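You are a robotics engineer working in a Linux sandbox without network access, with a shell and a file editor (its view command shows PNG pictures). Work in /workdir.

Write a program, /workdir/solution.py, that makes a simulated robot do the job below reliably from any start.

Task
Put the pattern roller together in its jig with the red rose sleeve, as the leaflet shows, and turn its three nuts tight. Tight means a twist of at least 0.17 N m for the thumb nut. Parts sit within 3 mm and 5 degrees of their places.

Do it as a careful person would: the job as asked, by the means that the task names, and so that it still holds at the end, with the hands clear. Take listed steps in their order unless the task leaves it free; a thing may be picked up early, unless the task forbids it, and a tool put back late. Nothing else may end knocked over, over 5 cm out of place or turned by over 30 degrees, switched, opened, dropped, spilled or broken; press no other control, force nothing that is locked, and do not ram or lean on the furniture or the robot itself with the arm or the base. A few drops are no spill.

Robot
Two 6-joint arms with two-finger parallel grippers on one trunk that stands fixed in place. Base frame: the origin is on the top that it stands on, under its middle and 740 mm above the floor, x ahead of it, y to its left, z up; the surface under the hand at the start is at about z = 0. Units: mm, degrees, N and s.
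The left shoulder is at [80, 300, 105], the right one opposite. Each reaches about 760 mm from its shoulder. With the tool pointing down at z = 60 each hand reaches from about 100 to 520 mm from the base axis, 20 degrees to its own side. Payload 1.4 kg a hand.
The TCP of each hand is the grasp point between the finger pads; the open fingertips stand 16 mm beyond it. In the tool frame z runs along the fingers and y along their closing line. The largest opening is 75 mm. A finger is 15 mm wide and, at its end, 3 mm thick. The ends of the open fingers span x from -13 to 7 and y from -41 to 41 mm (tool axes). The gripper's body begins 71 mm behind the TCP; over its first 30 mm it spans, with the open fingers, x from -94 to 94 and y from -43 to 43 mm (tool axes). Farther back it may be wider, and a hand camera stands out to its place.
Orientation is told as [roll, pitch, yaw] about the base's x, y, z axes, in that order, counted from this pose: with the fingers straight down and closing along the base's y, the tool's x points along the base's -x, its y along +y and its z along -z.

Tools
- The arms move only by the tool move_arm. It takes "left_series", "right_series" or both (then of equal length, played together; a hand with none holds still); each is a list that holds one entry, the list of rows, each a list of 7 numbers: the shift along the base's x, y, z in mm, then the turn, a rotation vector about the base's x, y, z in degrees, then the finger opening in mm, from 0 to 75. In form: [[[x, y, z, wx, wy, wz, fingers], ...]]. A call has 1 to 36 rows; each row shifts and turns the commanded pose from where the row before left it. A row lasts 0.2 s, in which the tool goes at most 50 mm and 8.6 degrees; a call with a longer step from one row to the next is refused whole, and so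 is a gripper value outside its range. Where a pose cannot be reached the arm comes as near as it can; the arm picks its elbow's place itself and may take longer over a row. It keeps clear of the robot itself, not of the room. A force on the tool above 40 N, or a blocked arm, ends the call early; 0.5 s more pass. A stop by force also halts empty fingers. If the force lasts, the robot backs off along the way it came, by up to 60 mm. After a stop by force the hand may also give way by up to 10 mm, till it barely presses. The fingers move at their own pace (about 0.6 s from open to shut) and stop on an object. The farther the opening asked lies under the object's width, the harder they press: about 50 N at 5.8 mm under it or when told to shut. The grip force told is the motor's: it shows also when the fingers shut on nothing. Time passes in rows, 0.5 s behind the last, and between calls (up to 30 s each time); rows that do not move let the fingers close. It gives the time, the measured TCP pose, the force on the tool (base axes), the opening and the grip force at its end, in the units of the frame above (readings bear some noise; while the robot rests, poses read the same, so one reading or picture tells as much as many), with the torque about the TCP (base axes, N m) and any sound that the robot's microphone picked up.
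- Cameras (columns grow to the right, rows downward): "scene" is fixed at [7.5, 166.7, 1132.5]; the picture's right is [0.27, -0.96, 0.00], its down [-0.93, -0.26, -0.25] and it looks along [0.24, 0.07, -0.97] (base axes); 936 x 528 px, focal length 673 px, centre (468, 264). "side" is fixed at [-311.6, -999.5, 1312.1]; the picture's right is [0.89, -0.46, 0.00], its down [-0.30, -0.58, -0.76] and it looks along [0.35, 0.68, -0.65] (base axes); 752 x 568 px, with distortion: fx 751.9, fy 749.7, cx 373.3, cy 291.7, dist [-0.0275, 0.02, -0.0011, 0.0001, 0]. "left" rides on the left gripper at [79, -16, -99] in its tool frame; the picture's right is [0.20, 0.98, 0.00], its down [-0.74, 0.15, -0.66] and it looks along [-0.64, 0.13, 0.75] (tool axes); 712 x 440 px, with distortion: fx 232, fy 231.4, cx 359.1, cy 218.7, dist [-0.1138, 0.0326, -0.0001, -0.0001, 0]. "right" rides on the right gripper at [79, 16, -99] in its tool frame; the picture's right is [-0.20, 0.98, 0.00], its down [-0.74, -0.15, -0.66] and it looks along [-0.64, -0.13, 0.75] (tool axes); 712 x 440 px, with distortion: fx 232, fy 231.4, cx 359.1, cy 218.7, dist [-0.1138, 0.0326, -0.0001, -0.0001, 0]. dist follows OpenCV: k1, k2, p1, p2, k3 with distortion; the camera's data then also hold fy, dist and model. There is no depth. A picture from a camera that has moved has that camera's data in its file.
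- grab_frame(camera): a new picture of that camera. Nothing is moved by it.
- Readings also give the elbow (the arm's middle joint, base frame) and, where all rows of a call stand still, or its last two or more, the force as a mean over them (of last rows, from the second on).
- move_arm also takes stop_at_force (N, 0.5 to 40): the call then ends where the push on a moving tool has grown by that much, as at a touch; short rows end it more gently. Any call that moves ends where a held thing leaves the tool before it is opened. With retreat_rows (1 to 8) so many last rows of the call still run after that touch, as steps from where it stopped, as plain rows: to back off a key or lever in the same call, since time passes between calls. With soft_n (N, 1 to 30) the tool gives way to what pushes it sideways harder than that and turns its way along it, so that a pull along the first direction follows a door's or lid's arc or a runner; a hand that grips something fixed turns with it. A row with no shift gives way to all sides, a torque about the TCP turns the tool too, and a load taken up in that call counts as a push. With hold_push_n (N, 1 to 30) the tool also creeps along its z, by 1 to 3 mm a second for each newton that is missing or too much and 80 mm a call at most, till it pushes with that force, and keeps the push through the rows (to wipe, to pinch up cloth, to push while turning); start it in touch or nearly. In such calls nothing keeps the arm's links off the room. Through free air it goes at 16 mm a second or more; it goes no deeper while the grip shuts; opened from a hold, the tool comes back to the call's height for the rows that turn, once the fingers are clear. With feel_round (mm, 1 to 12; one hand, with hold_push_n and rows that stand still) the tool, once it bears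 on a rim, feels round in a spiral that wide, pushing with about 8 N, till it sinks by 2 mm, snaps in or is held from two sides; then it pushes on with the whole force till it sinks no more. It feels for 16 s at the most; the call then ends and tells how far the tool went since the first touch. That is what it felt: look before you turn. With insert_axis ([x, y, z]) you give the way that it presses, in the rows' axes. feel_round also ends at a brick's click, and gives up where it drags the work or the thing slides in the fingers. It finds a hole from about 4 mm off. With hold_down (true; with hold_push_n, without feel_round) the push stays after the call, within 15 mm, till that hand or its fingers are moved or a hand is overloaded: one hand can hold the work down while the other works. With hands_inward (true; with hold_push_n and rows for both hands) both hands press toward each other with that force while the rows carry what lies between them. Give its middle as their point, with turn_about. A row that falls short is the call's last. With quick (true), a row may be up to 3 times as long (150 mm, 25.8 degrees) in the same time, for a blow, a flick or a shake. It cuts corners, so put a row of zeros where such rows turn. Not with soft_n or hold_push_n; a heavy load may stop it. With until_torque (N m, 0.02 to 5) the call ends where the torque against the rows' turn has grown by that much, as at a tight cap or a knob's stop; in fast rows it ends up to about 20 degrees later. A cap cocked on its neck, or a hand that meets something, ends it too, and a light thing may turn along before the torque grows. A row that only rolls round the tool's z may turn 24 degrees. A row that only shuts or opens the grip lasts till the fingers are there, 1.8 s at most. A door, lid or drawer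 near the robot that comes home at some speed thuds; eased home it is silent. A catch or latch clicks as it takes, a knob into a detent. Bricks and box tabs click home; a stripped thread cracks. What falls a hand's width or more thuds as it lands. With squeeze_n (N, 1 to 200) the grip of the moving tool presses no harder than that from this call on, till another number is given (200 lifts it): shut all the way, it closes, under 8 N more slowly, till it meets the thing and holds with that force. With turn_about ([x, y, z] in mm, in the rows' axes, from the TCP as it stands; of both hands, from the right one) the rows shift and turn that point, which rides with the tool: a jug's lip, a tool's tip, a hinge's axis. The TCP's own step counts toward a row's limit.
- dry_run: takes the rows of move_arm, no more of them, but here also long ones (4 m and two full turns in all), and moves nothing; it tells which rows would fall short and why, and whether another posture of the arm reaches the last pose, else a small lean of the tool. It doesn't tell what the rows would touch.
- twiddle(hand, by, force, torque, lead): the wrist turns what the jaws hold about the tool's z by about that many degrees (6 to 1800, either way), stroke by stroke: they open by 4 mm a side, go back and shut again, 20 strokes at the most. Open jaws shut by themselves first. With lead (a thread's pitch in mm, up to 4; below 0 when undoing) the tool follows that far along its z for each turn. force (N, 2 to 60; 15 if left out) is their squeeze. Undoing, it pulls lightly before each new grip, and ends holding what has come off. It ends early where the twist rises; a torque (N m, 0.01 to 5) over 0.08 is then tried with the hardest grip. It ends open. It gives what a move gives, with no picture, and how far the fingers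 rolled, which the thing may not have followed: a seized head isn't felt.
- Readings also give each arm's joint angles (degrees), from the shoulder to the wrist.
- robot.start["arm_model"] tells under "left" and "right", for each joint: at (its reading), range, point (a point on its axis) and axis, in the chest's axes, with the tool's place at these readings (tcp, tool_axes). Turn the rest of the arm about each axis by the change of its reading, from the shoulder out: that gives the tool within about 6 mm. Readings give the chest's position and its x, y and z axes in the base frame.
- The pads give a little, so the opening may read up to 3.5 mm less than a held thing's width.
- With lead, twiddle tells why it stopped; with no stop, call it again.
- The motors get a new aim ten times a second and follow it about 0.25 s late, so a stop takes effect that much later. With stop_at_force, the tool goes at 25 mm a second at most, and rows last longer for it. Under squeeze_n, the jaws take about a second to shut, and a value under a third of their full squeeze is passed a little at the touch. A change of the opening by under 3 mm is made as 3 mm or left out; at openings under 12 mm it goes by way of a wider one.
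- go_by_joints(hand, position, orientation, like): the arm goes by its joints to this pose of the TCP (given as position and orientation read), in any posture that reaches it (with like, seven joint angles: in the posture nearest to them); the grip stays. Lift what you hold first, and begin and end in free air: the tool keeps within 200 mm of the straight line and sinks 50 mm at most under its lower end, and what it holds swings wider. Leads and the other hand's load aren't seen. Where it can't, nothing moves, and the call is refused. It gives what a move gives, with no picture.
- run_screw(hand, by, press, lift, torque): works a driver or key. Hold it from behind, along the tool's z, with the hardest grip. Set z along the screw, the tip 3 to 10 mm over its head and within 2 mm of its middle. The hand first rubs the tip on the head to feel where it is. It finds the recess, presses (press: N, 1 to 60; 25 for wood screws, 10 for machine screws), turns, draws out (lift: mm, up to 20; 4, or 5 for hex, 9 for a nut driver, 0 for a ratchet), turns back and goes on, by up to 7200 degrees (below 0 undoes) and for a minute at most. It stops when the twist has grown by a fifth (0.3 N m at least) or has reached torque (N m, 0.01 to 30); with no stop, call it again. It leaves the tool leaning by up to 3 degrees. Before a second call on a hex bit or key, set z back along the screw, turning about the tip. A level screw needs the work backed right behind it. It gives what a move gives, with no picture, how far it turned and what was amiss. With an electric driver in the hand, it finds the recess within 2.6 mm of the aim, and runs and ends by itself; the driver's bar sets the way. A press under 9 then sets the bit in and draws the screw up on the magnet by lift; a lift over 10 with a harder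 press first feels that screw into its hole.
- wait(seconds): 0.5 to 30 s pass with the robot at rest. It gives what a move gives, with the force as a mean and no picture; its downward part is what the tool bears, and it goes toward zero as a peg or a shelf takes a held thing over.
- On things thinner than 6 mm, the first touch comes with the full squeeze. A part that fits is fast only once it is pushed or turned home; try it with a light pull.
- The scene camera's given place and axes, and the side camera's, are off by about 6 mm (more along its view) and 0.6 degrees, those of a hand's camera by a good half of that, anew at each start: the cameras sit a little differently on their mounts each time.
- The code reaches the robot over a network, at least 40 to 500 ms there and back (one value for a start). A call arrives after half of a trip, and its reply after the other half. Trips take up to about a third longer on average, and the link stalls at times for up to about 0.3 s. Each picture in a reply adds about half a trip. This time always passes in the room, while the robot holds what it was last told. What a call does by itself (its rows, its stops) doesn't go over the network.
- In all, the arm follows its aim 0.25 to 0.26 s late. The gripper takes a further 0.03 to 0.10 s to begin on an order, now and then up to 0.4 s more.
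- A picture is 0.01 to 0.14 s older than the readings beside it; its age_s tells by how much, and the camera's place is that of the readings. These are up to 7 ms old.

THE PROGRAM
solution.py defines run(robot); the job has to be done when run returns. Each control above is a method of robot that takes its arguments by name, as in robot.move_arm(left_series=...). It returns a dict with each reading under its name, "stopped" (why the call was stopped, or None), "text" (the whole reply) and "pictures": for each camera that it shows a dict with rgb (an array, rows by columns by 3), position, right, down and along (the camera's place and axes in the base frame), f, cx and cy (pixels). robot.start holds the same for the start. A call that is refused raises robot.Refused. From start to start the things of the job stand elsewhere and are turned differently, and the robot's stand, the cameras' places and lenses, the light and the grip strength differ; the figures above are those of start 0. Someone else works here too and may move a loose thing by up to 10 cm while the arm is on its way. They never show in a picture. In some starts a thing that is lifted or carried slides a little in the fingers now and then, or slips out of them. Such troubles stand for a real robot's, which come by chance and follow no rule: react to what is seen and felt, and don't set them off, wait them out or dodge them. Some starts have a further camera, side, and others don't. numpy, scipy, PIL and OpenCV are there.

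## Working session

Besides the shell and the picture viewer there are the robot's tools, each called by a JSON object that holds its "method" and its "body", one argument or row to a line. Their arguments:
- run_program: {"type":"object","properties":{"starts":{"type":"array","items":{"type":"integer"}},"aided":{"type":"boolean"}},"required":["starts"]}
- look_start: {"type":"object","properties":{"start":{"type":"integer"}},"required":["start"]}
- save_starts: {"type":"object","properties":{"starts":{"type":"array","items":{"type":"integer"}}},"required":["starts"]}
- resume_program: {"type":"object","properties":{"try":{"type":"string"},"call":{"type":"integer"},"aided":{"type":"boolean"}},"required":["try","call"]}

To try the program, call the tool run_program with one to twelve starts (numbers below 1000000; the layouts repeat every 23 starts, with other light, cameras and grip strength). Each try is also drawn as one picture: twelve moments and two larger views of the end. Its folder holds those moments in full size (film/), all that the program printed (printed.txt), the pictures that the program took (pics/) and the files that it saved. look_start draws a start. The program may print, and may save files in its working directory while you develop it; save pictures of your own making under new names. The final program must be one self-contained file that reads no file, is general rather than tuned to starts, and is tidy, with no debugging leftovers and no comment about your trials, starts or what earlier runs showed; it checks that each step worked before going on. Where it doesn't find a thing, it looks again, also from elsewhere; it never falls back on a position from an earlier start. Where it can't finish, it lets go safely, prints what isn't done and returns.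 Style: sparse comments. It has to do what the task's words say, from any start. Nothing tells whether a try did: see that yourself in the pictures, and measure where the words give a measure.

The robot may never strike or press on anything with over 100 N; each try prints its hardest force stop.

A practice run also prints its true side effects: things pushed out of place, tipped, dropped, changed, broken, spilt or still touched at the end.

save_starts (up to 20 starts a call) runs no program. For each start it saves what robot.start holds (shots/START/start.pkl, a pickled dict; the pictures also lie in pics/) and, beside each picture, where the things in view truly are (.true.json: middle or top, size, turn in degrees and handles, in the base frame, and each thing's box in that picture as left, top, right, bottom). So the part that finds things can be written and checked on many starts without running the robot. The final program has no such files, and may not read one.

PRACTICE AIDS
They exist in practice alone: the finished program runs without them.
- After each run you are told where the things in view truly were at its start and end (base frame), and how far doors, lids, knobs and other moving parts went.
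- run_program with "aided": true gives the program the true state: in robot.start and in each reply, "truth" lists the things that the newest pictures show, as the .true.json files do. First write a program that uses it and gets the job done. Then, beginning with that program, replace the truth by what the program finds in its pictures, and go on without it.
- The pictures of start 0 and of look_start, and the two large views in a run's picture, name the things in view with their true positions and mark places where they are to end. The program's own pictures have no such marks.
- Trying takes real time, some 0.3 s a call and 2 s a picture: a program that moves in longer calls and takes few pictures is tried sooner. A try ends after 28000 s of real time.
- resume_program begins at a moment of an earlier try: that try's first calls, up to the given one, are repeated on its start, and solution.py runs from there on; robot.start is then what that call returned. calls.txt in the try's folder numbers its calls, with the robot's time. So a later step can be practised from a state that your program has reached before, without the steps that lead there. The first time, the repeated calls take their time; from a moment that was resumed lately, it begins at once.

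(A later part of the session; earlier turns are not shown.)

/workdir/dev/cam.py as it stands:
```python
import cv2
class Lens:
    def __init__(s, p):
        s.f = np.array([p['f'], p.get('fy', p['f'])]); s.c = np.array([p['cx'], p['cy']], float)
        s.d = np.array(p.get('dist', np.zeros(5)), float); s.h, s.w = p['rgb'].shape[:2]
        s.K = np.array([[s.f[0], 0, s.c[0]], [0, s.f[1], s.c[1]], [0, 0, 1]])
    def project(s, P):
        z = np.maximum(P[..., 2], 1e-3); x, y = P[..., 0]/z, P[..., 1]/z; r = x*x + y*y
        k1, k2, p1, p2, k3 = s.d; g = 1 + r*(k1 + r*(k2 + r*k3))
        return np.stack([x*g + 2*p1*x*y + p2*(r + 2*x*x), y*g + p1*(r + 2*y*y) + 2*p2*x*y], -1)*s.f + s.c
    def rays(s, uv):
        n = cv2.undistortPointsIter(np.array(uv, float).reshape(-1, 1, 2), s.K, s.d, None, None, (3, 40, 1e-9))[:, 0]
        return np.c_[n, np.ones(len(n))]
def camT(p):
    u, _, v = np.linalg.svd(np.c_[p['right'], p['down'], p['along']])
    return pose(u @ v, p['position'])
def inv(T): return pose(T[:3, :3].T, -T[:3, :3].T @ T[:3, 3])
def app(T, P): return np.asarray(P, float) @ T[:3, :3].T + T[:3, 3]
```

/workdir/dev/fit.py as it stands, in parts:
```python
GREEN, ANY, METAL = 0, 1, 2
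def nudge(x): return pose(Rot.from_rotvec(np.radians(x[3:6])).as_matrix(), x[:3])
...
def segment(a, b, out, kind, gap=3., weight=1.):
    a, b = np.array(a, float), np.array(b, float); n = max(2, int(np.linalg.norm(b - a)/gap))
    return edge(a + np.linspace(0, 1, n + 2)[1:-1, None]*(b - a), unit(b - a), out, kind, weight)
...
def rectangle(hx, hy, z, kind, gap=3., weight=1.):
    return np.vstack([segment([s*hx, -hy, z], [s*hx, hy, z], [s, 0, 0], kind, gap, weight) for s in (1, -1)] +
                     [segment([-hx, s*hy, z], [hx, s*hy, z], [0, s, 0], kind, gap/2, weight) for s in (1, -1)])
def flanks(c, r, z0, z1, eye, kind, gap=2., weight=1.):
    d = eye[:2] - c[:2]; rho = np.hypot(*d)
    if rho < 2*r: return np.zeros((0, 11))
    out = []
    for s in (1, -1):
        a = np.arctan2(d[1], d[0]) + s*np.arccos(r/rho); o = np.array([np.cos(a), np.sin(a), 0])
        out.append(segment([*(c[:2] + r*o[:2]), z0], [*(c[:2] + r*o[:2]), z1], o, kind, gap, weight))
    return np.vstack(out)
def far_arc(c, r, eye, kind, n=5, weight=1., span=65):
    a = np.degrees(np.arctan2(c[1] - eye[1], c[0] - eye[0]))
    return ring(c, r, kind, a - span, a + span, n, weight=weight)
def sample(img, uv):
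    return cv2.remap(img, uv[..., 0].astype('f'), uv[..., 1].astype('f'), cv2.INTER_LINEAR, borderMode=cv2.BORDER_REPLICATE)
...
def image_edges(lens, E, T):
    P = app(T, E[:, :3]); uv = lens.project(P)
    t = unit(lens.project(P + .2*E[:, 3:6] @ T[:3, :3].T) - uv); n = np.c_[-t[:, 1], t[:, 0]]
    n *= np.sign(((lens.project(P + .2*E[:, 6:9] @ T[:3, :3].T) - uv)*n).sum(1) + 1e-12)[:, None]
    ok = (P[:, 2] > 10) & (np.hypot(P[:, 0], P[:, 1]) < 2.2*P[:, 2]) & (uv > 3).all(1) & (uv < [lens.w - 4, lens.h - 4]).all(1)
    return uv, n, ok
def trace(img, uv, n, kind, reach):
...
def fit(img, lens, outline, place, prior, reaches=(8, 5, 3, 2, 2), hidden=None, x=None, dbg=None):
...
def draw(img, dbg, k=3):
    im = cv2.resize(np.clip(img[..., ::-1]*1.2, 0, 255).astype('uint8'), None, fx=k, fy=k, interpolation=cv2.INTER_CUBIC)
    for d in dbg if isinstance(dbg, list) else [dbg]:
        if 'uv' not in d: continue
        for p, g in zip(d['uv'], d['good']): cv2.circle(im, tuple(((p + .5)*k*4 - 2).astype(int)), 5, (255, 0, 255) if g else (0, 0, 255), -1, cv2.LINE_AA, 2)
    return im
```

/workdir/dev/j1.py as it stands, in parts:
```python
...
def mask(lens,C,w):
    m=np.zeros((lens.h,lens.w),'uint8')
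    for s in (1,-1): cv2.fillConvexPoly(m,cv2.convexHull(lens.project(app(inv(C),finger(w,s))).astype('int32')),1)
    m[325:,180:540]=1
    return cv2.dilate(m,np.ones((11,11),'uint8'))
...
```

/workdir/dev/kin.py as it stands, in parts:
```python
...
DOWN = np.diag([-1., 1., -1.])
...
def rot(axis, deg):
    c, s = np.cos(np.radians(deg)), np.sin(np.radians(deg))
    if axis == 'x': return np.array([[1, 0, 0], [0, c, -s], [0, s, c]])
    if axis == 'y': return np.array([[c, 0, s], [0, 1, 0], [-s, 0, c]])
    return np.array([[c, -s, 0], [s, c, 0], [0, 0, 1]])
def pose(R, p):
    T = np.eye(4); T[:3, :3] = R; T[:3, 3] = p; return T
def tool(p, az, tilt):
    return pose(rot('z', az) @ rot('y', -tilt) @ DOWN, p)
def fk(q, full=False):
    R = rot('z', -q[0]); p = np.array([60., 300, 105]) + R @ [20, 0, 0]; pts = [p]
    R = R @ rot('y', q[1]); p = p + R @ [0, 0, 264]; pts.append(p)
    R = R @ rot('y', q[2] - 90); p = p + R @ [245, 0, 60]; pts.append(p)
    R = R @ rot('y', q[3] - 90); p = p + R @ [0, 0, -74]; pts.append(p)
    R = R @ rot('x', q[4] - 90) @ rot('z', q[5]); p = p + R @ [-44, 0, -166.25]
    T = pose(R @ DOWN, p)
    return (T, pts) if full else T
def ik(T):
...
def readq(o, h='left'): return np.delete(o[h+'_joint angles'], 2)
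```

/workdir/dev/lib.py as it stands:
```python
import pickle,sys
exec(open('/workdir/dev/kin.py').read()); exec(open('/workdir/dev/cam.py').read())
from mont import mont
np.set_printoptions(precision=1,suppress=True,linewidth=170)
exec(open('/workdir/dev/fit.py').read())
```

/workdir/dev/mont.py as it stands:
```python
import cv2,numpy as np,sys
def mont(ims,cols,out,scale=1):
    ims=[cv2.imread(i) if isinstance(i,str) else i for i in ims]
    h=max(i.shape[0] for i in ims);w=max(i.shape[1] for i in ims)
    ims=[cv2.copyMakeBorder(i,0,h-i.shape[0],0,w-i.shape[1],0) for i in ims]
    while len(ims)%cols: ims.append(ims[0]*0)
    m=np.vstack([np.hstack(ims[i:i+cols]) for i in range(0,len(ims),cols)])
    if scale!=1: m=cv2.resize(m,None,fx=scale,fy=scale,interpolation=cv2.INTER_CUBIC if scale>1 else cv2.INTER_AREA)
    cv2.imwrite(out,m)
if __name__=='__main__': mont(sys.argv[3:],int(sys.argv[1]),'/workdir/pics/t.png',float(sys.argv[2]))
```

View /workdir/pics/005_start13.png

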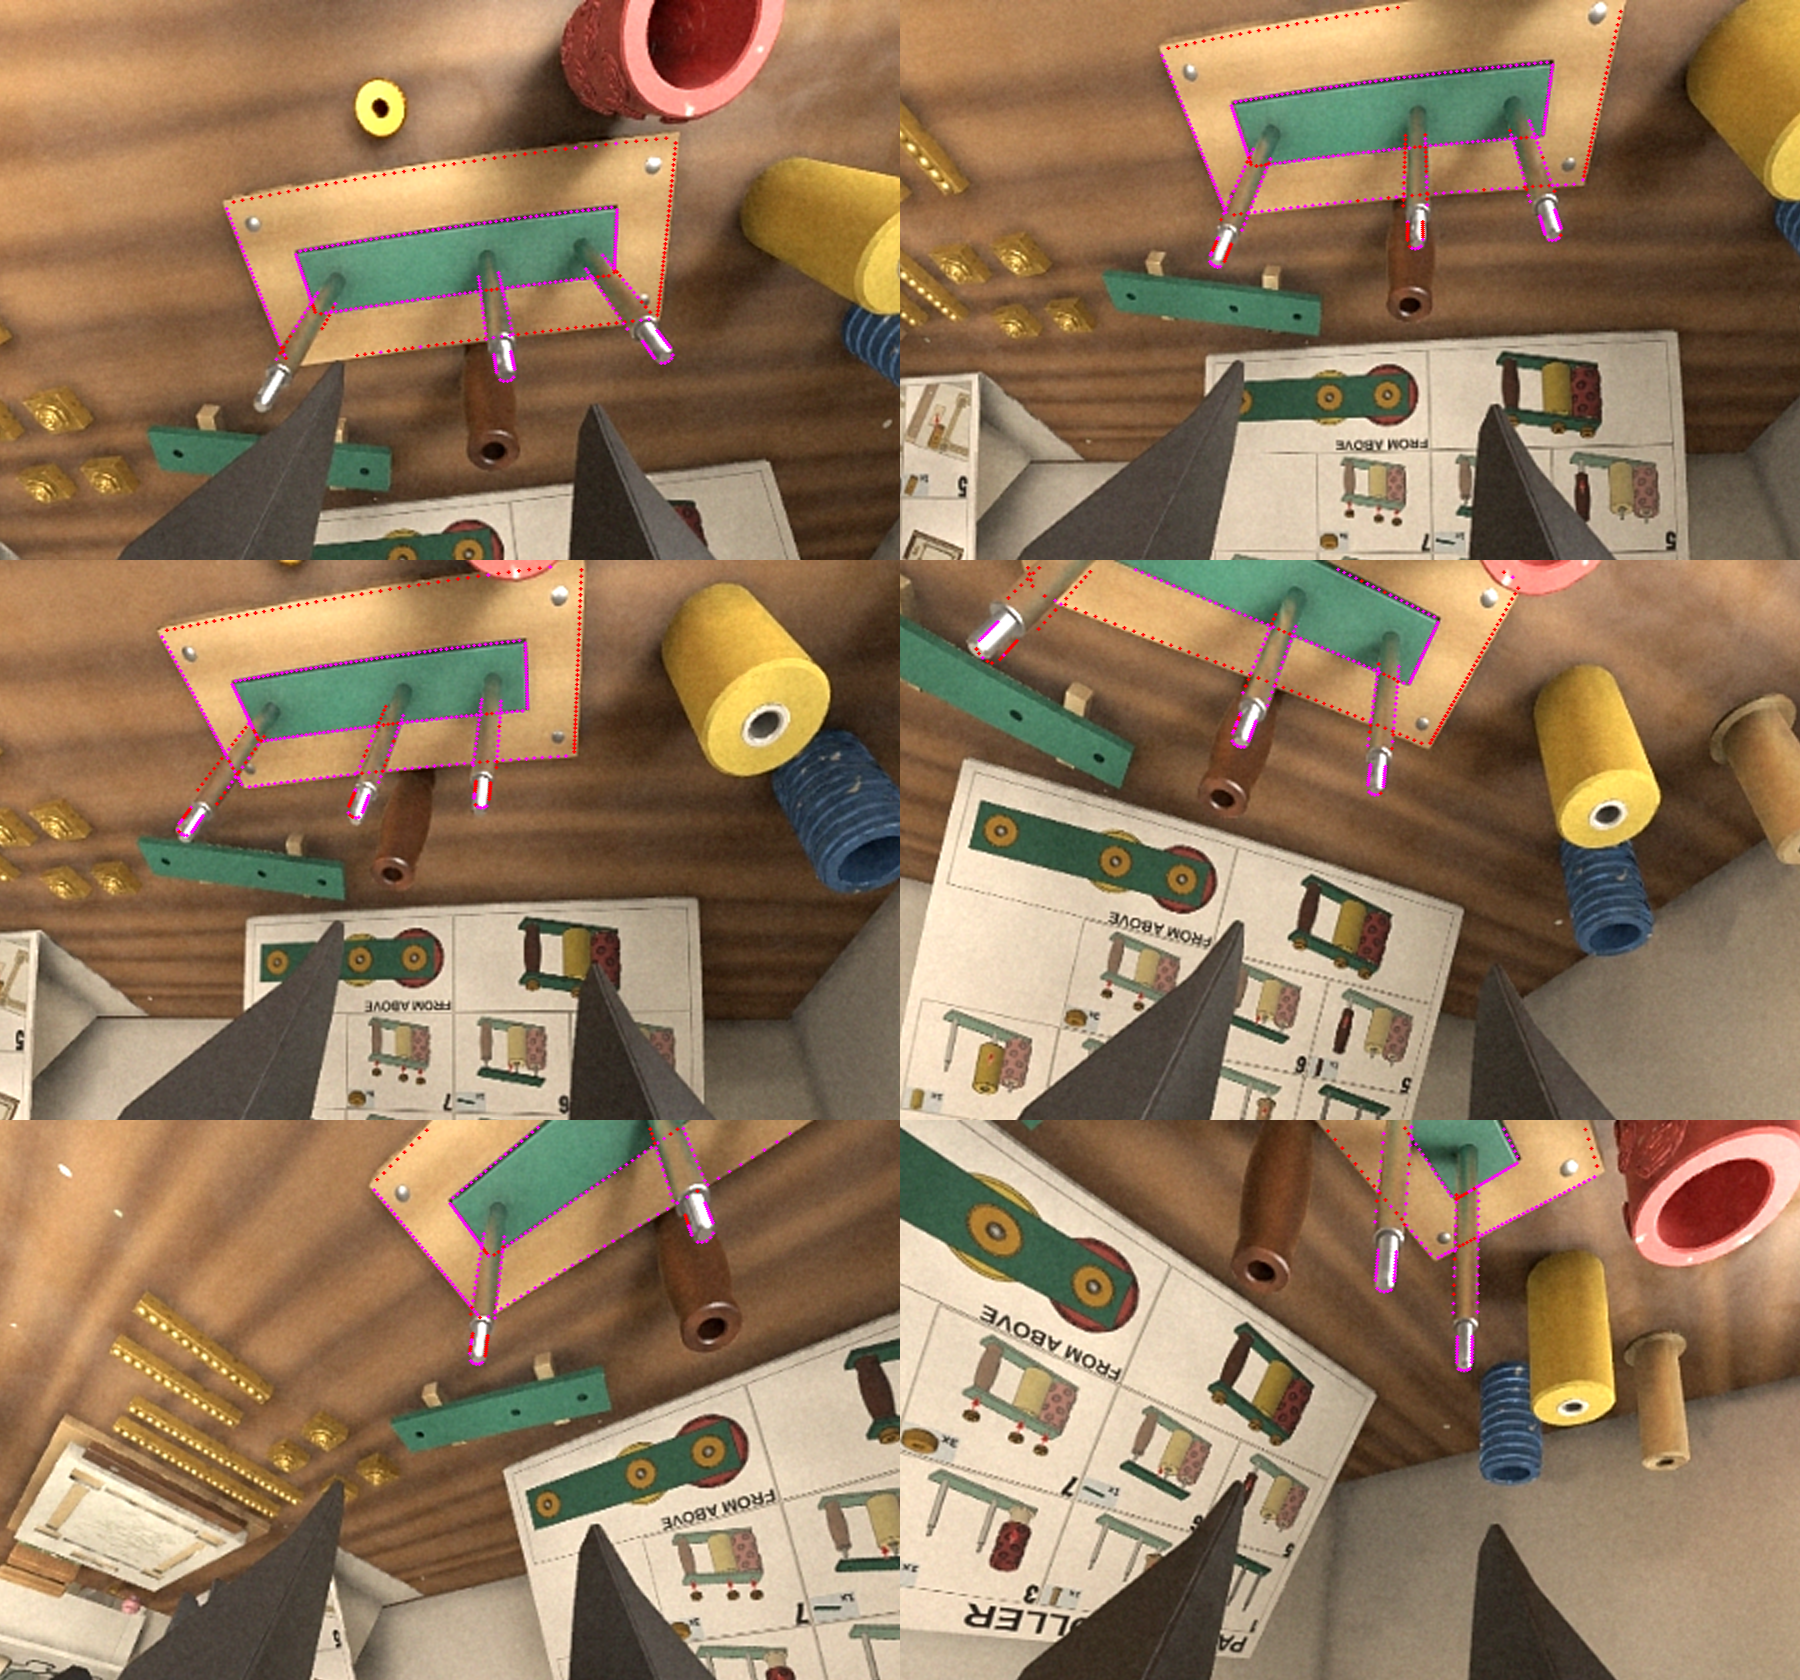

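```bash
cd /workdir; cat >> dev/fit.py <<'E'
def slab(hx, hy, z0, z1, eye, kind, gap=3., weight=1.):
    E = []
    for s in (1, -1):
        z = z0 if s*eye[0] > hx else z1; E.append(segment([s*hx, -hy, z], [s*hx, hy, z], [s, 0, 0], kind, gap, weight))
        z = z0 if s*eye[1] > hy else z1; E.append(segment([-hx, s*hy, z], [hx, s*hy, z], [0, s, 0], kind, gap/2, weight))
    return np.vstack(E)
E
cat > dev/j2.py <<'E'
import sys; sys.path.insert(0,'dev')
from j1 import *
names='bx by bz gx gy gz0 y1 y2 y3 rr rs ztip zsh rtip'.split()
G=np.array([49,114,17,18.2,85,15,67,15,-67,5,3,138.5,119,2.8])
def model(g,eye):
    E=[slab(18,85,17,17,eye,GREEN), rectangle(48,113,17,ANY,5,.6)]
    E[0][:,0]*=g[3]/18;E[0][:,1]*=g[4]/85
    near=((E[0][:,6:9]*(eye-E[0][:,:3])).sum(1)>0); E[0][near,2]=g[5]
    E[1][:,0]*=g[0]/48;E[1][:,1]*=g[1]/113;E[1][:,2]=g[2]
    lab=[0,1]
    for y in g[6:9]:
        E+=[flanks(np.array([0,y]),g[10],124,137,eye,ANY,1.5), far_arc(np.array([0,y,g[11]]),g[13],eye,METAL), flanks(np.array([0,y]),g[9],50,117,eye,ANY,3,.6)]
        lab+=[2,3,4]
    model.lab=np.concatenate([[l]*len(e) for l,e in zip(lab,E)])
    return np.vstack(E)
D=pickle.load(open('dev/j1.pkl','rb')); V=[]
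for run in D:
    L=[o for o in pickle.load(open(f'runs/{run}/log.pkl','rb')) if 'left' in o['pictures']]
    for d in D[run]:
        if d['i'] in (14,16,17): continue
        o=L[d['i']];p=o['pictures']['left'];ln=Lens(p)
        V.append(dict(d,run=run,ln=ln,img=p['rgb'].astype('f'),hid=mask(ln,d['M'],o['left_grip_width']),T=inv(d['C'])@d['J']))
for it,reach in enumerate([4,4,3,3,3,2,2,2,2,2]):
    H=np.diag(1/np.array([3,3,2,1,.01,3,2,2,2,1,1,.02,1,1.])**2);b=np.zeros(len(G));R=[];LB=[]
    for v in V:
        x,v['info'],n,fr=fit(v['img'],v['ln'],lambda e:model(G,e),lambda x:v['T']@nudge(x),[8,8,8,3,3,3],(reach,reach),hidden=v['hid'])
        v['T']=T=v['T']@nudge(x); eye=inv(T)[:3,3]; E=model(G,eye); lab=model.lab
        uv,n,ok=image_edges(v['ln'],E,T); ok&=sample(v['hid'],uv[None])[0]==0
        off,st=trace(v['img'],uv[ok],n[ok],E[ok,9].astype(int),reach)
        f=lambda g,x:(v['ln'].project(app(T@nudge(x),model(g,eye)[ok,:3]))*n[ok]).sum(1)
        f0=f(G,np.zeros(6))
        Jg=np.stack([(f(G+d,np.zeros(6))-f0)/.01 for d in np.eye(len(G))*.01],1);Jx=np.stack([(f(G,d)-f0)/.01 for d in np.eye(6)*.01],1)
        w=np.clip(st/.2,0,1)**2/(1+(off/(reach/2.5))**2)**2
        A=Jx.T@(Jx*w[:,None])+np.eye(6)*.01;B=Jx.T@(Jg*w[:,None])
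        H+=Jg.T@(Jg*w[:,None])-B.T@np.linalg.solve(A,B); b+=Jg.T@(w*off)-B.T@np.linalg.solve(A,Jx.T@(w*off))
        R.append(off);LB.append(lab[ok])
    G=G+np.linalg.solve(H,b);R=np.concatenate(R);LB=np.concatenate(LB)
print(dict(zip(names,G.round(2).tolist())),[round(np.median(np.abs(R[LB==l])),2) for l in range(5)])
ims=[]
for v in V:
    v['C']=v['J']@inv(v['T']); print(v['i'],v['q'],(ik(v['C']@inv(v['M']))-v['q']).round(2).tolist())
for v in (V[0],V[7],V[15],V[24]):
    d={};fit(v['img'],v['ln'],lambda e:model(G,e),lambda x:v['T']@nudge(x),[8,8,8,3,3,3],(2,),hidden=v['hid'],dbg=d)
    c=v['ln'].project(app(v['T'],[0,40,100])).astype(int)*5
    ims.append(draw(v['img'],d,5)[max(0,c[1]-300):,max(0,c[0]-400):][:500,:800])
mont(ims,2,'pics/t.png')
pickle.dump([{k:v[k] for k in('run','i','q','C','M','info','J','cmd')} for v in V],open('dev/j2.pkl','wb'))
E
python3 dev/j2.py
```

```text
{'bx': 49.73, 'by': 114.48, 'bz': 15.43, 'gx': 18.16, 'gy': 84.99, 'gz0': 15.57, 'y1': 66.84, 'y2': 16.09, 'y3': -66.99, 'rr': 4.95, 'rs': 2.97, 'ztip': 138.53, 'zsh': 119.0, 'rtip': 3.06} [np.float64(0.1), np.float64(0.08), np.float64(0.31), np.float64(0.3), np.float64(0.27)]
8 [20.8 12.8 81.2 85.7 90.2  0.2] [-0.72, 2.23, -2.17, 2.94, 0.17, 0.81]
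0 [20.7 -1.4 81.4 80.  89.8  0.1] [-0.82, 1.81, -0.83, 2.32, -0.13, 0.6]
1 [  6.   -4.9  84.7  80.9  85.3 -13.5] [-0.9, 1.79, -0.64, 2.06, -0.54, 0.7]
2 [ 8.8 -9.4 89.5 76.  97.4 16.3] [-0.81, 1.65, -0.37, 1.71, -0.7, 0.81]
3 [ 30.3   0.7  80.1  75.4  81.4 -18.5] [-1.26, 1.89, -0.91, 2.72, 0.14, 0.17]
4 [ 31.   -5.5  88.   82.6 125.5  65.2] [-1.21, 1.78, -0.11, 0.99, -0.13, 0.33]
5 [  3.8  -2.8  84.8  87.5  53.3 -73.4] [0.74, 2.82, -2.38, 2.47, 1.14, 2.22]
6 [17.7 10.9 74.3 79.8 89.1 -3.2] [-0.86, 2.27, -2.08, 3.16, -0.12, 0.75]
7 [24.7 -9.2 94.9 79.8 91.   3.7] [-1.46, 1.67, -0.43, 1.97, -0.22, 0.11]
9 [13.6  8.4 86.5 85.3 90.  52.9] [-0.37, 2.58, -2.4, 2.85, -0.19, 1.16]
10 [ 27.8   8.6  86.3  85.4  90.  -52.6] [-0.72, 3.0, -2.82, 3.45, 1.21, 1.26]
11 [ 29.5   2.6  92.7  85.1  89.9 -91.1] [-1.51, 2.04, -1.39, 2.21, 0.78, 0.27]
12 [11.8  2.3 93.  84.8 90.1 91. ] [-0.21, 2.82, -2.26, 2.37, -0.14, 1.33]
13 [20.6 -1.6 81.7 80.2 90.   0.3] [-1.03, 1.79, -0.73, 2.27, -0.15, 0.57]
15 [20.7 -1.9 81.9 80.1 90.   0. ] [-0.98, 1.82, -0.83, 2.34, -0.09, 0.6]
8 [-35.1   7.9  86.9  85.2  90.   -0.2] [-2.17, -2.23, 2.56, -4.68, -0.61, -3.7]
0 [-35.1  -6.5  86.4  79.9  90.1   0.2] [-2.96, -1.8, 1.39, -3.83, -1.25, -3.72]
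1 [-46.2   3.3  76.7  80.5  86.2 -10.5] [-2.9, -1.3, 1.03, -3.56, -1.54, -3.77]
2 [-43.6  -0.7  81.6  75.8  98.7  19.4] [-3.52, -1.7, 1.42, -4.14, -2.0, -4.46]
3 [-23.4 -16.7  94.9  77.8  82.2 -16.8] [-1.99, -2.2, 0.9, -2.98, -1.02, -2.97]
4 [-23.8  -6.6  88.6  83.8 125.5  66.3] [-3.56, -4.1, 2.99, -5.5, -1.26, -5.59]
5 [-51.4  -4.3  86.4  87.3  53.7 -72.9] [-2.63, -1.4, 0.56, -1.26, -1.36, -4.61]
6 [-29.5   5.3  80.8  79.3  91.3   5.1] [-2.16, -2.1, 2.16, -4.26, -0.86, -3.37]
7 [-42.4 -12.1  97.2  80.   88.4  -7. ] [-3.66, -1.86, 1.24, -3.7, -1.59, -4.67]
9 [-42.6   4.1  91.4  85.   90.   51.9] [-3.42, -2.75, 3.13, -4.74, -0.15, -4.97]
10 [-27.6   4.   91.4  84.9  90.  -52.3] [-0.98, -2.78, 2.95, -4.48, -0.61, -2.24]
11 [-25.4  -2.4  97.8  84.5  90.  -90.3] [-0.38, -3.66, 3.45, -4.02, -0.56, -1.59]
12 [-45.   -2.7  98.3  84.3  89.9  89.7] [-4.59, -3.2, 3.31, -4.1, -0.46, -6.13]
13 [-34.9  -6.3  85.7  80.7  90.1  -0. ] [-3.01, -1.78, 1.44, -3.89, -1.31, -3.75]
15 [-34.7  -5.8  85.4  80.6  90.1   0.2] [-2.93, -1.81, 1.44, -3.85, -1.31, -3.79]
```

View /workdir/pics/t.png

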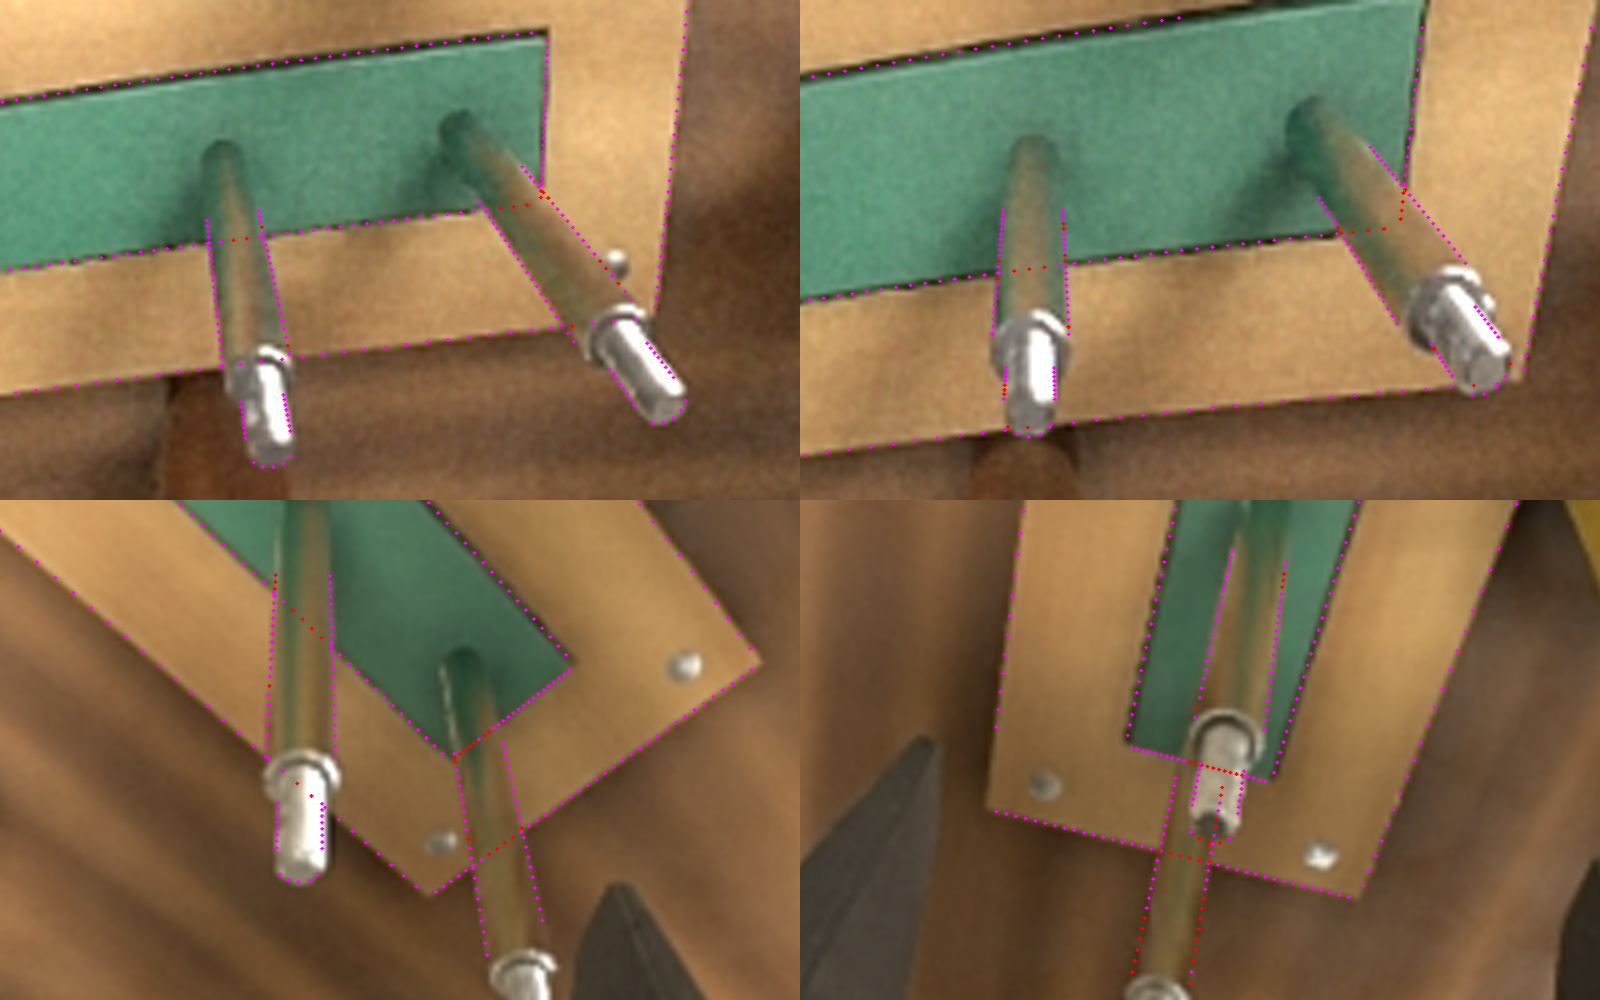

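```bash
cd /workdir; cat > dev/j3.py <<'E'
import sys; sys.path.insert(0,'dev')
from lib import *
from scipy.optimize import least_squares
np.set_printoptions(precision=2)
V=pickle.load(open('dev/j2.pkl','rb'))
def log6(T): return np.r_[T[:3,3],Rot.from_matrix(T[:3,:3]).as_rotvec(degrees=True)]
def torque(q):
    def U(q):
        T,p=fk(q,True); w=T[:3,3]+T[:3,:3]@[-44,0,-100]
        return (1.2*(p[0][2]+p[1][2])/2+1.0*(p[1][2]+p[2][2])/2+.45*p[2][2]+.4*p[3][2]+.7*w[2])*9.81e-3
    return np.array([(U(q+d)-U(q-d))/np.radians(.02) for d in np.eye(6)*.01])
for run in ('005_start13','005_start7'):
  W=[v for v in V if v['run']==run]
  for k,v in enumerate(W): v['tau']=torque(v['q'])
  for name,use in (('off+mount',[1,1,0,0,0]),('+flex',[1,1,1,0,0]),('+flex+base',[1,1,1,1,0]),('+flex+scale',[1,1,1,0,1])):
    sig=np.r_[[4]*6,[4]*3,[.6]*3,[1]*6,[3]*3,[1]*3,[1]*6]*np.repeat(use,6)+1e-5
    def pred(x,v): return nudge(x[18:24])@fk(v['q']+x[:6]-x[12:18]*v['tau']+x[24:30]*(v['q']-[0,0,90,80,90,0])/57)@v['M']@nudge(x[6:12])
    def res(x):
        r=[x/sig]
        for v in W:
            e=log6(inv(v['J'])@v['C']@inv(pred(x,v))@v['J']); r.append(np.linalg.cholesky(v['info']).T@e)
        return np.concatenate(r)
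    s=least_squares(res,np.zeros(30),x_scale=sig,loss='soft_l1',f_scale=3)
    print(run,name,'cost',round(s.cost),*[s.x[6*i:6*i+6] for i in range(5) if use[i]])
    E=np.array([log6(pose(np.eye(3),[0,0,-139])@inv(v['J'])@v['C']@inv(pred(s.x,v))@v['J']@pose(np.eye(3),[0,0,139])) for v in W])
    print('   rms',E.std(0))
    if name=='+flex': print(E)
print(np.array([v['tau'] for v in W[:7]]))
E
python3 dev/j3.py
```

```text
005_start13 off+mount cost 1145 [-0.81  2.58 -3.04  3.35  0.27  1.  ] [ 0.46 -4.25  0.04  0.55 -0.21  0.03]
   rms [0.77 2.15 1.7  0.33 0.21 0.14]
005_start13 +flex cost 967 [-0.79  3.84 -0.92  3.12  0.28  1.22] [ 0.86 -4.14  0.13  0.46 -0.33  0.19] [-0.   -0.26 -0.38  0.32 -0.54  0.  ]
   rms [0.74 2.   0.96 0.4  0.29 0.14]
[[ 2.51 -0.48  0.21  0.18  0.16 -0.13]
 [ 0.08 -0.01 -0.69 -0.14 -0.07 -0.27]
 [ 0.56 -2.36 -0.07 -0.65 -0.33 -0.2 ]
 [-0.06 -2.24 -0.37 -0.68 -0.51 -0.31]
 [ 0.43  3.64 -1.21  0.3   0.14 -0.11]
 [ 0.29  1.84 -2.7  -0.06 -0.13 -0.01]
 [ 0.13 -4.54  1.48  0.53  0.35 -0.15]
 [ 0.77 -0.18  0.34 -0.03  0.49 -0.08]
 [ 0.67  2.71 -1.52 -0.24 -0.29 -0.13]
 [ 1.42 -0.27  0.37  0.11  0.41 -0.12]
 [ 2.07 -0.89  0.47  0.98  0.26  0.29]
 [-0.01  1.38 -0.5   0.   -0.1   0.13]
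 [ 0.33 -0.36 -0.27  0.1   0.39 -0.11]
 [ 0.29  0.98 -1.01 -0.13 -0.04 -0.09]
 [ 0.31  0.91 -0.69 -0.1  -0.07 -0.09]]
005_start13 +flex+base cost 242 [-2.86  0.51 -3.39  4.23 -0.21  1.5 ] [-0.04 -2.75  0.53  0.27  0.01  0.13] [-0.    0.05  0.53  0.31  1.75  0.  ] [ 5.29  2.7  -7.59 -0.16 -1.47 -2.66]
   rms [0.29 0.87 0.57 0.3  0.16 0.13]
005_start13 +flex+scale cost 499 [ 0.31  3.13 -4.68  1.95  0.29  0.85] [-0.66  0.41 -2.18  0.5   0.05 -0.2 ] [-0.   -0.17  0.65  0.59 -0.32 -0.  ] [-3.33 -0.48 -0.04 -0.06 -0.17  0.11]
   rms [0.55 0.95 0.96 0.37 0.35 0.43]
005_start7 off+mount cost 891 [-1.5  -3.58  5.07 -5.42  0.43 -3.3 ] [ 0.84  9.52  2.65 -0.2  -0.33 -1.06]
   rms [1.27 1.57 1.73 0.35 0.39 0.18]
005_start7 +flex cost 786 [-1.45 -4.89 10.52 -5.14  0.43 -3.3 ] [ 1.22  9.62  2.64 -0.18 -0.34 -1.15] [-0.    0.31 -1.16  0.25  0.76  0.  ]
   rms [1.2  1.68 0.84 0.4  0.46 0.19]
[[-1.17 -2.    0.11  0.39 -0.5  -0.33]
 [-0.25  0.48 -0.42 -0.19 -0.08  0.25]
 [-0.8   1.31 -0.3  -0.13 -0.5   0.03]
 [ 0.64  1.48 -0.51 -0.58 -0.28 -0.16]
 [-1.35 -3.21  1.53 -0.3   0.01  0.04]
 [ 1.71  1.28  0.78 -0.57 -0.42 -0.07]
 [-2.33  0.95  1.64 -0.58 -0.96 -0.18]
 [-0.2  -2.79 -1.17  0.03 -0.25 -0.07]
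 [-2.51  1.89  0.82 -0.29 -0.13 -0.03]
 [ 0.12  0.12  0.32 -0.19  0.09 -0.35]
 [-2.47 -0.87  0.11  0.43 -1.23 -0.08]
 [-2.13  0.24  0.93 -0.07 -1.51 -0.06]
 [ 0.04  3.05  1.4  -1.28 -0.11 -0.41]
 [-0.09  0.55 -0.59 -0.23 -0.12  0.24]
 [-0.15  0.19 -0.48 -0.21 -0.12  0.12]]
005_start7 +flex+base cost 147 [ 1.67 -0.29  1.34 -4.12  0.52 -1.64] [-0.32  2.59  6.79 -0.41 -0.01 -0.09] [-0.    0.07 -0.11  0.4   1.42 -0.  ] [-3.65 -3.87  2.38 -0.3  -1.11  1.73]
   rms [0.33 0.43 0.57 0.09 0.1  0.16]
005_start7 +flex+scale cost 610 [-0.03 -6.18  2.27 -4.72  0.62 -2.62] [ 2.11  7.17  3.61 -0.14 -0.55 -0.91] [-0.    0.58  0.34  0.55  0.03  0.  ] [ 2.05 -1.92  0.4   1.32 -0.22 -0.29]
   rms [1.03 1.11 0.82 0.4  0.46 0.39]
[[ 0.   -6.13 -5.01 -0.    0.    0.  ]
 [ 0.   -4.15 -5.07 -0.43  0.    0.  ]
 [ 0.   -5.53 -5.06 -0.42 -0.03  0.  ]
 [ 0.   -5.07 -5.17 -0.49  0.06  0.  ]
 [ 0.   -2.75 -5.09 -0.51 -0.06  0.  ]
 [ 0.   -4.06 -5.   -0.29  0.26  0.  ]
 [ 0.   -4.32 -4.93 -0.21 -0.26  0.  ]]
```

```bash
cd /workdir; cat > dev/j4.py <<'E'
import sys; sys.path.insert(0,'dev')
from lib import *
from scipy.optimize import least_squares
np.set_printoptions(precision=2)
exec(open('dev/j3.py').read().split('for run in')[0])
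def fkl(q,l):
    R = rot('z', -q[0]); p = np.array([60., 300, 105]) + R @ [20+l[0], l[5], 0]
    R = R @ rot('y', q[1]); p = p + R @ [0, 0, 264+l[1]]
    R = R @ rot('y', q[2] - 90); p = p + R @ [245+l[2], 0, 60]
    R = R @ rot('y', q[3] - 90); p = p + R @ [l[4], 0, -74+l[3]]
    R = R @ rot('x', q[4] - 90) @ rot('z', q[5]); p = p + R @ [-44, 0, -166.25]
    return pose(R @ DOWN, p)
def fkt(q,t):
    R = rot('z', -q[0])@rot('x',t[0]); p = np.array([60., 300, 105]) + R @ [20, 0, 0]
    R = R @ rot('y', q[1])@rot('x',t[1])@rot('z',t[2]); p = p + R @ [0, 0, 264]
    R = R @ rot('y', q[2] - 90)@rot('x',t[3])@rot('z',t[4]); p = p + R @ [245, 0, 60]
    R = R @ rot('y', q[3] - 90); p = p + R @ [0, 0, -74]
    R = R @ rot('x', q[4] - 90)@rot('y',t[5]) @ rot('z', q[5]); p = p + R @ [-44, 0, -166.25]
    return pose(R @ DOWN, p)
B=pose(np.eye(3),[60,300,0])
blocks=dict(off=[4]*6,mount=[4,4,4,.6,.6,.6],flex=[1]*6,base=[5,5,5,2,2,2],scale=[1]*6,back=[.5]*6,link=[3]*6,twist=[1.5]*6,tool=[4,4,4,3,3,3])
for run in ('005_start13','005_start7'):
  W=[v for v in V if v['run']==run]
  L=[o for o in pickle.load(open(f'runs/{run}/log.pkl','rb')) if 'left' in o['pictures']]
  for v in W:
    v['tau']=torque(v['q']); v['dir']=np.sign(v['q']-readq(L[v['i']-1])) if v['i'] else np.zeros(6)
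  for name in ('base tool','base tool flex','off mount base','off mount base flex','off mount base back','off mount base link','off mount base scale','off mount base twist','off mount twist','off mount twist flex','off mount base flex back'):
    use=name.split(); sig=np.concatenate([blocks[k] for k in use])
    def pred(x,v):
        g={k:np.zeros(6) for k in blocks}; g.update({k:x[6*i:6*i+6] for i,k in enumerate(use)})
        q=v['q']+g['off']-g['flex']*v['tau']+g['scale']*(v['q']-[0,0,90,80,90,0])/57+g['back']*v['dir']
        return B@nudge(g['base'])@inv(B)@(fkt(q,g['twist']) if 'twist' in use else fkl(q,g['link']))@nudge(g['tool'])@v['M']@nudge(g['mount'])
    def res(x):
        r=[x/sig]
        for v in W:
            e=log6(inv(v['J'])@v['C']@inv(pred(x,v))@v['J']); r.append(np.linalg.cholesky(v['info']).T@e)
        return np.concatenate(r)
    s=least_squares(res,np.zeros(len(sig)),x_scale=sig,loss='soft_l1',f_scale=3)
    E=np.array([log6(pose(np.eye(3),[0,0,-139])@inv(v['J'])@v['C']@inv(pred(s.x,v))@v['J']@pose(np.eye(3),[0,0,139])) for v in W])
    print(run[-2:],name,round(s.cost),'rms',E.std(0).round(2).tolist(),*([s.x[6*i:6*i+6].round(1).tolist() for i in range(len(use))] if s.cost<160 else []))
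E
python3 dev/j4.py
```

```text
13 base tool 1753 rms [1.31, 4.56, 1.83, 0.61, 0.33, 0.12]
13 base tool flex 384 rms [0.45, 1.13, 0.61, 0.39, 0.23, 0.12]
13 off mount base 256 rms [0.32, 0.96, 0.51, 0.34, 0.15, 0.12]
13 off mount base flex 240 rms [0.3, 0.88, 0.57, 0.3, 0.16, 0.13]
13 off mount base back 158 rms [0.31, 0.8, 0.52, 0.32, 0.17, 0.09] [-0.2, 0.5, -0.6, 3.9, -0.4, 1.3] [-0.4, 0.7, -2.2, 0.4, 0.1, 0.0] [17.7, 0.9, -9.7, 0.2, -1.1, 0.1] [-0.1, -0.0, -0.0, -0.0, -0.0, 0.0]
13 off mount base link 235 rms [0.35, 0.91, 0.64, 0.31, 0.14, 0.14]
13 off mount base scale 241 rms [0.32, 0.92, 0.56, 0.3, 0.14, 0.1]
13 off mount base twist 198 rms [0.31, 0.79, 0.47, 0.33, 0.15, 0.14]
13 off mount twist 1116 rms [0.86, 2.05, 1.67, 0.31, 0.24, 0.16]
13 off mount twist flex 930 rms [0.93, 1.87, 0.78, 0.35, 0.36, 0.13]
13 off mount base flex back 144 rms [0.37, 0.76, 0.53, 0.29, 0.21, 0.09] [-0.2, 0.4, -5.9, 4.9, -0.4, 1.4] [-0.3, -1.8, 0.6, 0.4, 0.1, -0.0] [18.3, 0.9, -9.9, 0.1, -1.3, 0.0] [-0.0, 0.1, 0.8, 0.0, 1.8, -0.0] [-0.1, -0.1, -0.0, -0.0, -0.0, 0.0]
t7 base tool 1715 rms [3.21, 3.61, 1.89, 0.44, 0.43, 0.19]
t7 base tool flex 379 rms [0.77, 0.93, 0.46, 0.28, 0.21, 0.18]
t7 off mount base 167 rms [0.32, 0.43, 0.58, 0.12, 0.11, 0.16]
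t7 off mount base flex 146 rms [0.33, 0.43, 0.58, 0.09, 0.1, 0.16] [-0.1, -0.3, 1.6, -4.2, 0.5, -1.6] [-0.3, 2.6, 6.8, -0.4, -0.0, -0.1] [-12.7, -2.3, 2.2, -0.3, -1.1, 0.0] [-0.0, 0.1, -0.1, 0.4, 1.4, 0.0]
t7 off mount base back 125 rms [0.36, 0.49, 0.56, 0.11, 0.11, 0.15] [-0.0, -0.2, 0.7, -4.0, 0.5, -1.6] [-0.1, 4.5, 5.1, -0.3, -0.0, -0.1] [-12.4, -1.9, -1.0, -0.3, -1.0, 0.0] [0.0, 0.0, -0.0, -0.0, -0.1, -0.0]
t7 off mount base link 140 rms [0.32, 0.42, 0.61, 0.12, 0.11, 0.16] [-0.1, 0.6, -1.1, -3.2, 0.5, -1.6] [-0.3, 5.3, 4.4, -0.3, -0.0, -0.0] [-13.1, -2.0, -0.6, -0.5, -0.8, 0.0] [-2.3, -0.8, 4.7, -2.8, -6.7, -0.6]
t7 off mount base scale 139 rms [0.32, 0.39, 0.53, 0.1, 0.1, 0.13] [-0.2, 0.2, 0.4, -4.0, 0.5, -1.6] [-0.3, 3.5, 6.0, -0.3, -0.0, -0.0] [-13.5, -2.9, 0.2, -0.3, -1.0, 0.0] [-0.2, -0.1, -0.3, -0.3, -0.4, -0.1]
t7 off mount base twist 130 rms [0.34, 0.4, 0.47, 0.11, 0.13, 0.2] [-0.1, 0.2, 0.4, -4.4, 0.8, -1.8] [-0.5, 4.0, 5.1, -0.3, 0.0, -0.1] [-13.5, -3.7, -0.7, -0.0, -0.8, 0.0] [-0.8, 0.2, -0.3, -0.1, 0.3, 0.4]
t7 off mount twist 628 rms [0.63, 1.62, 1.79, 0.17, 0.16, 0.24]
t7 off mount twist flex 544 rms [0.55, 1.54, 0.96, 0.23, 0.2, 0.27]
t7 off mount base flex back 118 rms [0.35, 0.46, 0.54, 0.09, 0.1, 0.16] [-0.0, -0.3, 2.0, -4.2, 0.5, -1.6] [-0.2, 2.8, 6.6, -0.4, -0.0, -0.1] [-12.3, -1.6, 2.2, -0.2, -1.1, 0.0] [-0.0, 0.0, -0.2, 0.4, 1.1, -0.0] [0.0, 0.0, -0.0, -0.0, -0.1, -0.0]
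```

```bash
cd /workdir; sed -i "s/base=\[5,5,5,2,2,2\]/base=[20,20,20,2,2,2],shift=[20,20,20,1e-4,1e-4,1e-4]/; s/B@nudge(g\['base'\])/B@nudge(g['base']+g['shift'])/; s/  for name in (.*/  for name in ('off mount shift','off mount shift flex','off mount shift back','off mount shift flex back','off mount base back','off mount shift twist back'):/; s/s.cost<160/1/; s/round(1).tolist() for i/round(2).tolist() for i/" dev/j4.py; cat >> dev/j4.py <<'E'
    if name=='off mount shift flex back':
        print(np.c_[E,[v['dir'] for v in W]])
        q=ik(tool([398,298,131],0,0)); v=dict(W[0],q=q,tau=torque(q),dir=0*q); print('home err',(pred(s.x,v)@inv(v['M']@nudge(s.x[6:12])))[:3,3]-[398,298,131])
E
python3 dev/j4.py
```

```text
13 off mount shift 305 rms [0.38, 0.9, 0.68, 0.39, 0.17, 0.13] [-0.16, -0.81, -0.27, 3.98, -0.09, 1.55] [-0.39, -0.36, -2.02, 0.36, 0.05, 0.25] [17.03, -0.45, -8.35, 0.0, -0.0, 0.0]
13 off mount shift flex 274 rms [0.36, 0.84, 0.67, 0.37, 0.2, 0.14] [-0.21, -1.48, -3.36, 3.96, -0.03, 1.51] [-0.37, -0.85, -0.95, 0.4, 0.03, 0.22] [17.58, -1.17, -7.45, 0.0, -0.0, 0.0] [0.0, 0.07, 0.66, 0.12, 0.6, 0.0]
13 off mount shift back 222 rms [0.35, 0.79, 0.75, 0.36, 0.17, 0.11] [-0.26, -0.72, -0.39, 3.94, -0.06, 1.35] [-0.68, 0.23, -1.86, 0.46, 0.08, 0.13] [16.12, -0.84, -8.75, 0.0, -0.0, 0.0] [-0.08, 0.04, -0.02, -0.06, -0.01, 0.0]
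13 off mount shift flex back 213 rms [0.42, 0.77, 0.66, 0.36, 0.23, 0.11] [-0.2, -0.92, -5.2, 4.66, -0.04, 1.41] [-0.68, -0.19, -0.87, 0.52, 0.09, 0.13] [16.28, -0.65, -10.63, 0.0, -0.0, 0.0] [-0.0, 0.05, 0.79, -0.22, 0.53, -0.0] [-0.09, -0.03, -0.02, -0.04, -0.01, -0.01]
[[-0.42 -0.05 -0.28  0.01 -0.37  0.03 -1.    1.   -1.    1.   -1.   -1.  ]
 [-0.3  -0.61 -0.21  0.11 -0.01 -0.15  0.    0.    0.    0.    0.    0.  ]
 [ 0.04  1.36  0.33 -0.48  0.02 -0.01 -1.   -1.    1.    1.   -1.   -1.  ]
 [-0.    0.01  0.68 -0.28 -0.2  -0.23  1.   -1.    1.   -1.    1.    1.  ]
 [ 0.32 -0.3  -0.33  0.38  0.   -0.09  1.    1.   -1.   -1.   -1.   -1.  ]
 [-0.38 -0.48 -2.14  0.82 -0.04  0.07  1.   -1.    1.    1.    1.    1.  ]
 [ 1.28 -2.03  0.87  0.45  0.69 -0.03 -1.    1.   -1.    1.   -1.   -1.  ]
 [-0.19  0.14  0.33 -0.04 -0.1  -0.05  1.    1.   -1.   -1.    1.    1.  ]
 [-0.41  0.19 -0.    0.04 -0.13 -0.09  1.   -1.    1.   -1.    1.    1.  ]
 [-0.48 -0.38 -0.04  0.19 -0.26  0.04 -1.   -1.    1.   -1.   -1.    1.  ]
 [ 0.2  -1.75  0.31  0.95  0.14  0.27  1.    1.   -1.    1.   -1.   -1.  ]
 [-0.16 -0.39 -0.27  0.23 -0.05  0.11  1.   -1.    1.   -1.    1.   -1.  ]
 [ 0.1  -0.8  -0.46  0.45 -0.03  0.05 -1.   -1.    1.   -1.    1.    1.  ]
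 [-0.01 -0.12 -0.28  0.08 -0.06 -0.07  1.   -1.   -1.   -1.   -1.   -1.  ]
 [-0.1  -0.11 -0.12  0.14 -0.04 -0.05  1.   -1.    1.   -1.    1.    1.  ]]
home err [ 0.91 -0.66  0.34]
13 off mount base back 152 rms [0.32, 0.8, 0.52, 0.32, 0.17, 0.09] [-0.22, 0.48, -0.56, 3.95, -0.42, 1.32] [-0.36, 0.71, -2.24, 0.43, 0.08, 0.01] [17.83, 0.93, -9.72, 0.19, -1.16, 0.05] [-0.12, -0.01, -0.02, -0.04, -0.01, 0.02]
13 off mount shift twist back 167 rms [0.27, 0.7, 0.79, 0.34, 0.16, 0.13] [0.16, -0.76, -0.54, 3.72, -1.18, 1.38] [-0.03, 0.17, -1.48, 0.47, 0.06, -0.05] [16.8, 1.35, -9.27, 0.0, -0.0, -0.0] [0.35, 0.46, 0.67, 0.51, -0.22, 0.43] [-0.1, 0.0, -0.03, -0.05, -0.0, 0.0]
t7 off mount shift 331 rms [0.51, 0.7, 0.46, 0.16, 0.16, 0.19] [-0.19, -0.25, 0.07, -3.81, -0.01, -1.71] [0.53, 4.75, 4.93, -0.26, -0.06, -0.3] [-16.46, -1.46, -1.43, -0.0, -0.0, 0.0]
t7 off mount shift flex 308 rms [0.51, 0.75, 0.49, 0.16, 0.19, 0.18] [-0.21, -1.08, 1.73, -3.8, 0.02, -1.76] [0.57, 5.7, 4.32, -0.24, -0.07, -0.34] [-14.92, -0.72, -2.53, -0.0, -0.0, 0.0] [0.0, 0.1, -0.26, -0.03, 0.18, 0.0]
t7 off mount shift back 272 rms [0.57, 0.62, 0.47, 0.18, 0.18, 0.18] [-0.22, -0.55, 0.26, -3.73, -0.02, -1.76] [0.65, 4.33, 5.63, -0.22, -0.07, -0.31] [-15.29, -0.93, -1.01, -0.0, -0.0, 0.0] [-0.01, -0.01, -0.02, -0.03, -0.09, -0.0]
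t7 off mount shift flex back 246 rms [0.49, 0.7, 0.48, 0.19, 0.18, 0.18] [-0.23, -1.52, 2.71, -4.35, 0.01, -1.81] [0.68, 5.53, 4.31, -0.22, -0.07, -0.37] [-14.64, -0.71, -0.21, -0.0, -0.0, 0.0] [0.0, 0.15, -0.32, 0.12, -0.17, -0.0] [0.01, -0.1, -0.03, -0.0, -0.09, -0.02]
[[ 0.31 -0.49 -0.03  0.   -0.21 -0.17  1.    1.   -1.    1.    1.    1.  ]
 [ 0.41  1.49 -1.37 -0.09  0.07  0.36  0.    0.    0.    0.    0.    0.  ]
 [ 0.    0.21 -0.4  -0.38 -0.12  0.09 -1.    1.   -1.    1.   -1.   -1.  ]
 [ 0.09  0.7  -0.46 -0.35 -0.06  0.01  1.   -1.    1.   -1.    1.    1.  ]
 [ 0.27  0.18 -0.1   0.   -0.06  0.15  1.   -1.    1.    1.   -1.   -1.  ]
 [ 0.15  1.92 -0.83 -0.3   0.04 -0.04 -1.    1.   -1.    1.    1.    1.  ]
 [-0.81  0.01 -0.63 -0.38 -0.35 -0.13 -1.    1.   -1.    1.   -1.   -1.  ]
 [ 0.49  0.66 -0.92 -0.01  0.09  0.09  1.    1.   -1.   -1.    1.    1.  ]
 [-0.47  0.37 -0.37 -0.19 -0.23  0.02 -1.   -1.    1.    1.   -1.   -1.  ]
 [ 0.01 -0.13 -0.08  0.16 -0.02 -0.19 -1.   -1.    1.   -1.    1.    1.  ]
 [-0.61  0.26 -0.21  0.05 -0.35  0.06  1.    1.   -1.   -1.    1.   -1.  ]
 [-1.1  -0.03  0.4  -0.06 -0.57  0.11  1.   -1.    1.   -1.    0.   -1.  ]
 [-0.31  0.72  0.08 -0.53 -0.19 -0.23 -1.   -1.    1.   -1.   -1.    1.  ]
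 [ 0.34  1.95 -1.02  0.01 -0.01  0.38  1.   -1.   -1.   -1.    1.   -1.  ]
 [ 0.57  0.86 -1.08 -0.14 -0.05  0.18 -1.   -1.    1.   -1.   -1.   -1.  ]]
home err [-0.57  2.06 -5.54]
t7 off mount base back 123 rms [0.36, 0.49, 0.56, 0.11, 0.11, 0.15] [-0.01, -0.16, 0.69, -3.97, 0.52, -1.55] [-0.13, 4.5, 5.09, -0.3, -0.04, -0.05] [-12.52, -1.9, -0.98, -0.34, -0.97, 0.0] [0.02, 0.02, -0.03, -0.03, -0.06, -0.03]
t7 off mount shift twist back 125 rms [0.38, 0.45, 0.61, 0.15, 0.12, 0.19] [-0.45, -0.8, 0.89, -4.34, 0.75, -1.79] [-0.51, 4.62, 4.91, -0.26, -0.03, -0.07] [-12.73, -3.63, -0.36, -0.0, -0.0, 0.0] [-1.33, 0.04, -0.6, 0.19, 0.34, 0.22] [0.05, 0.02, -0.02, -0.03, 0.01, -0.04]
```

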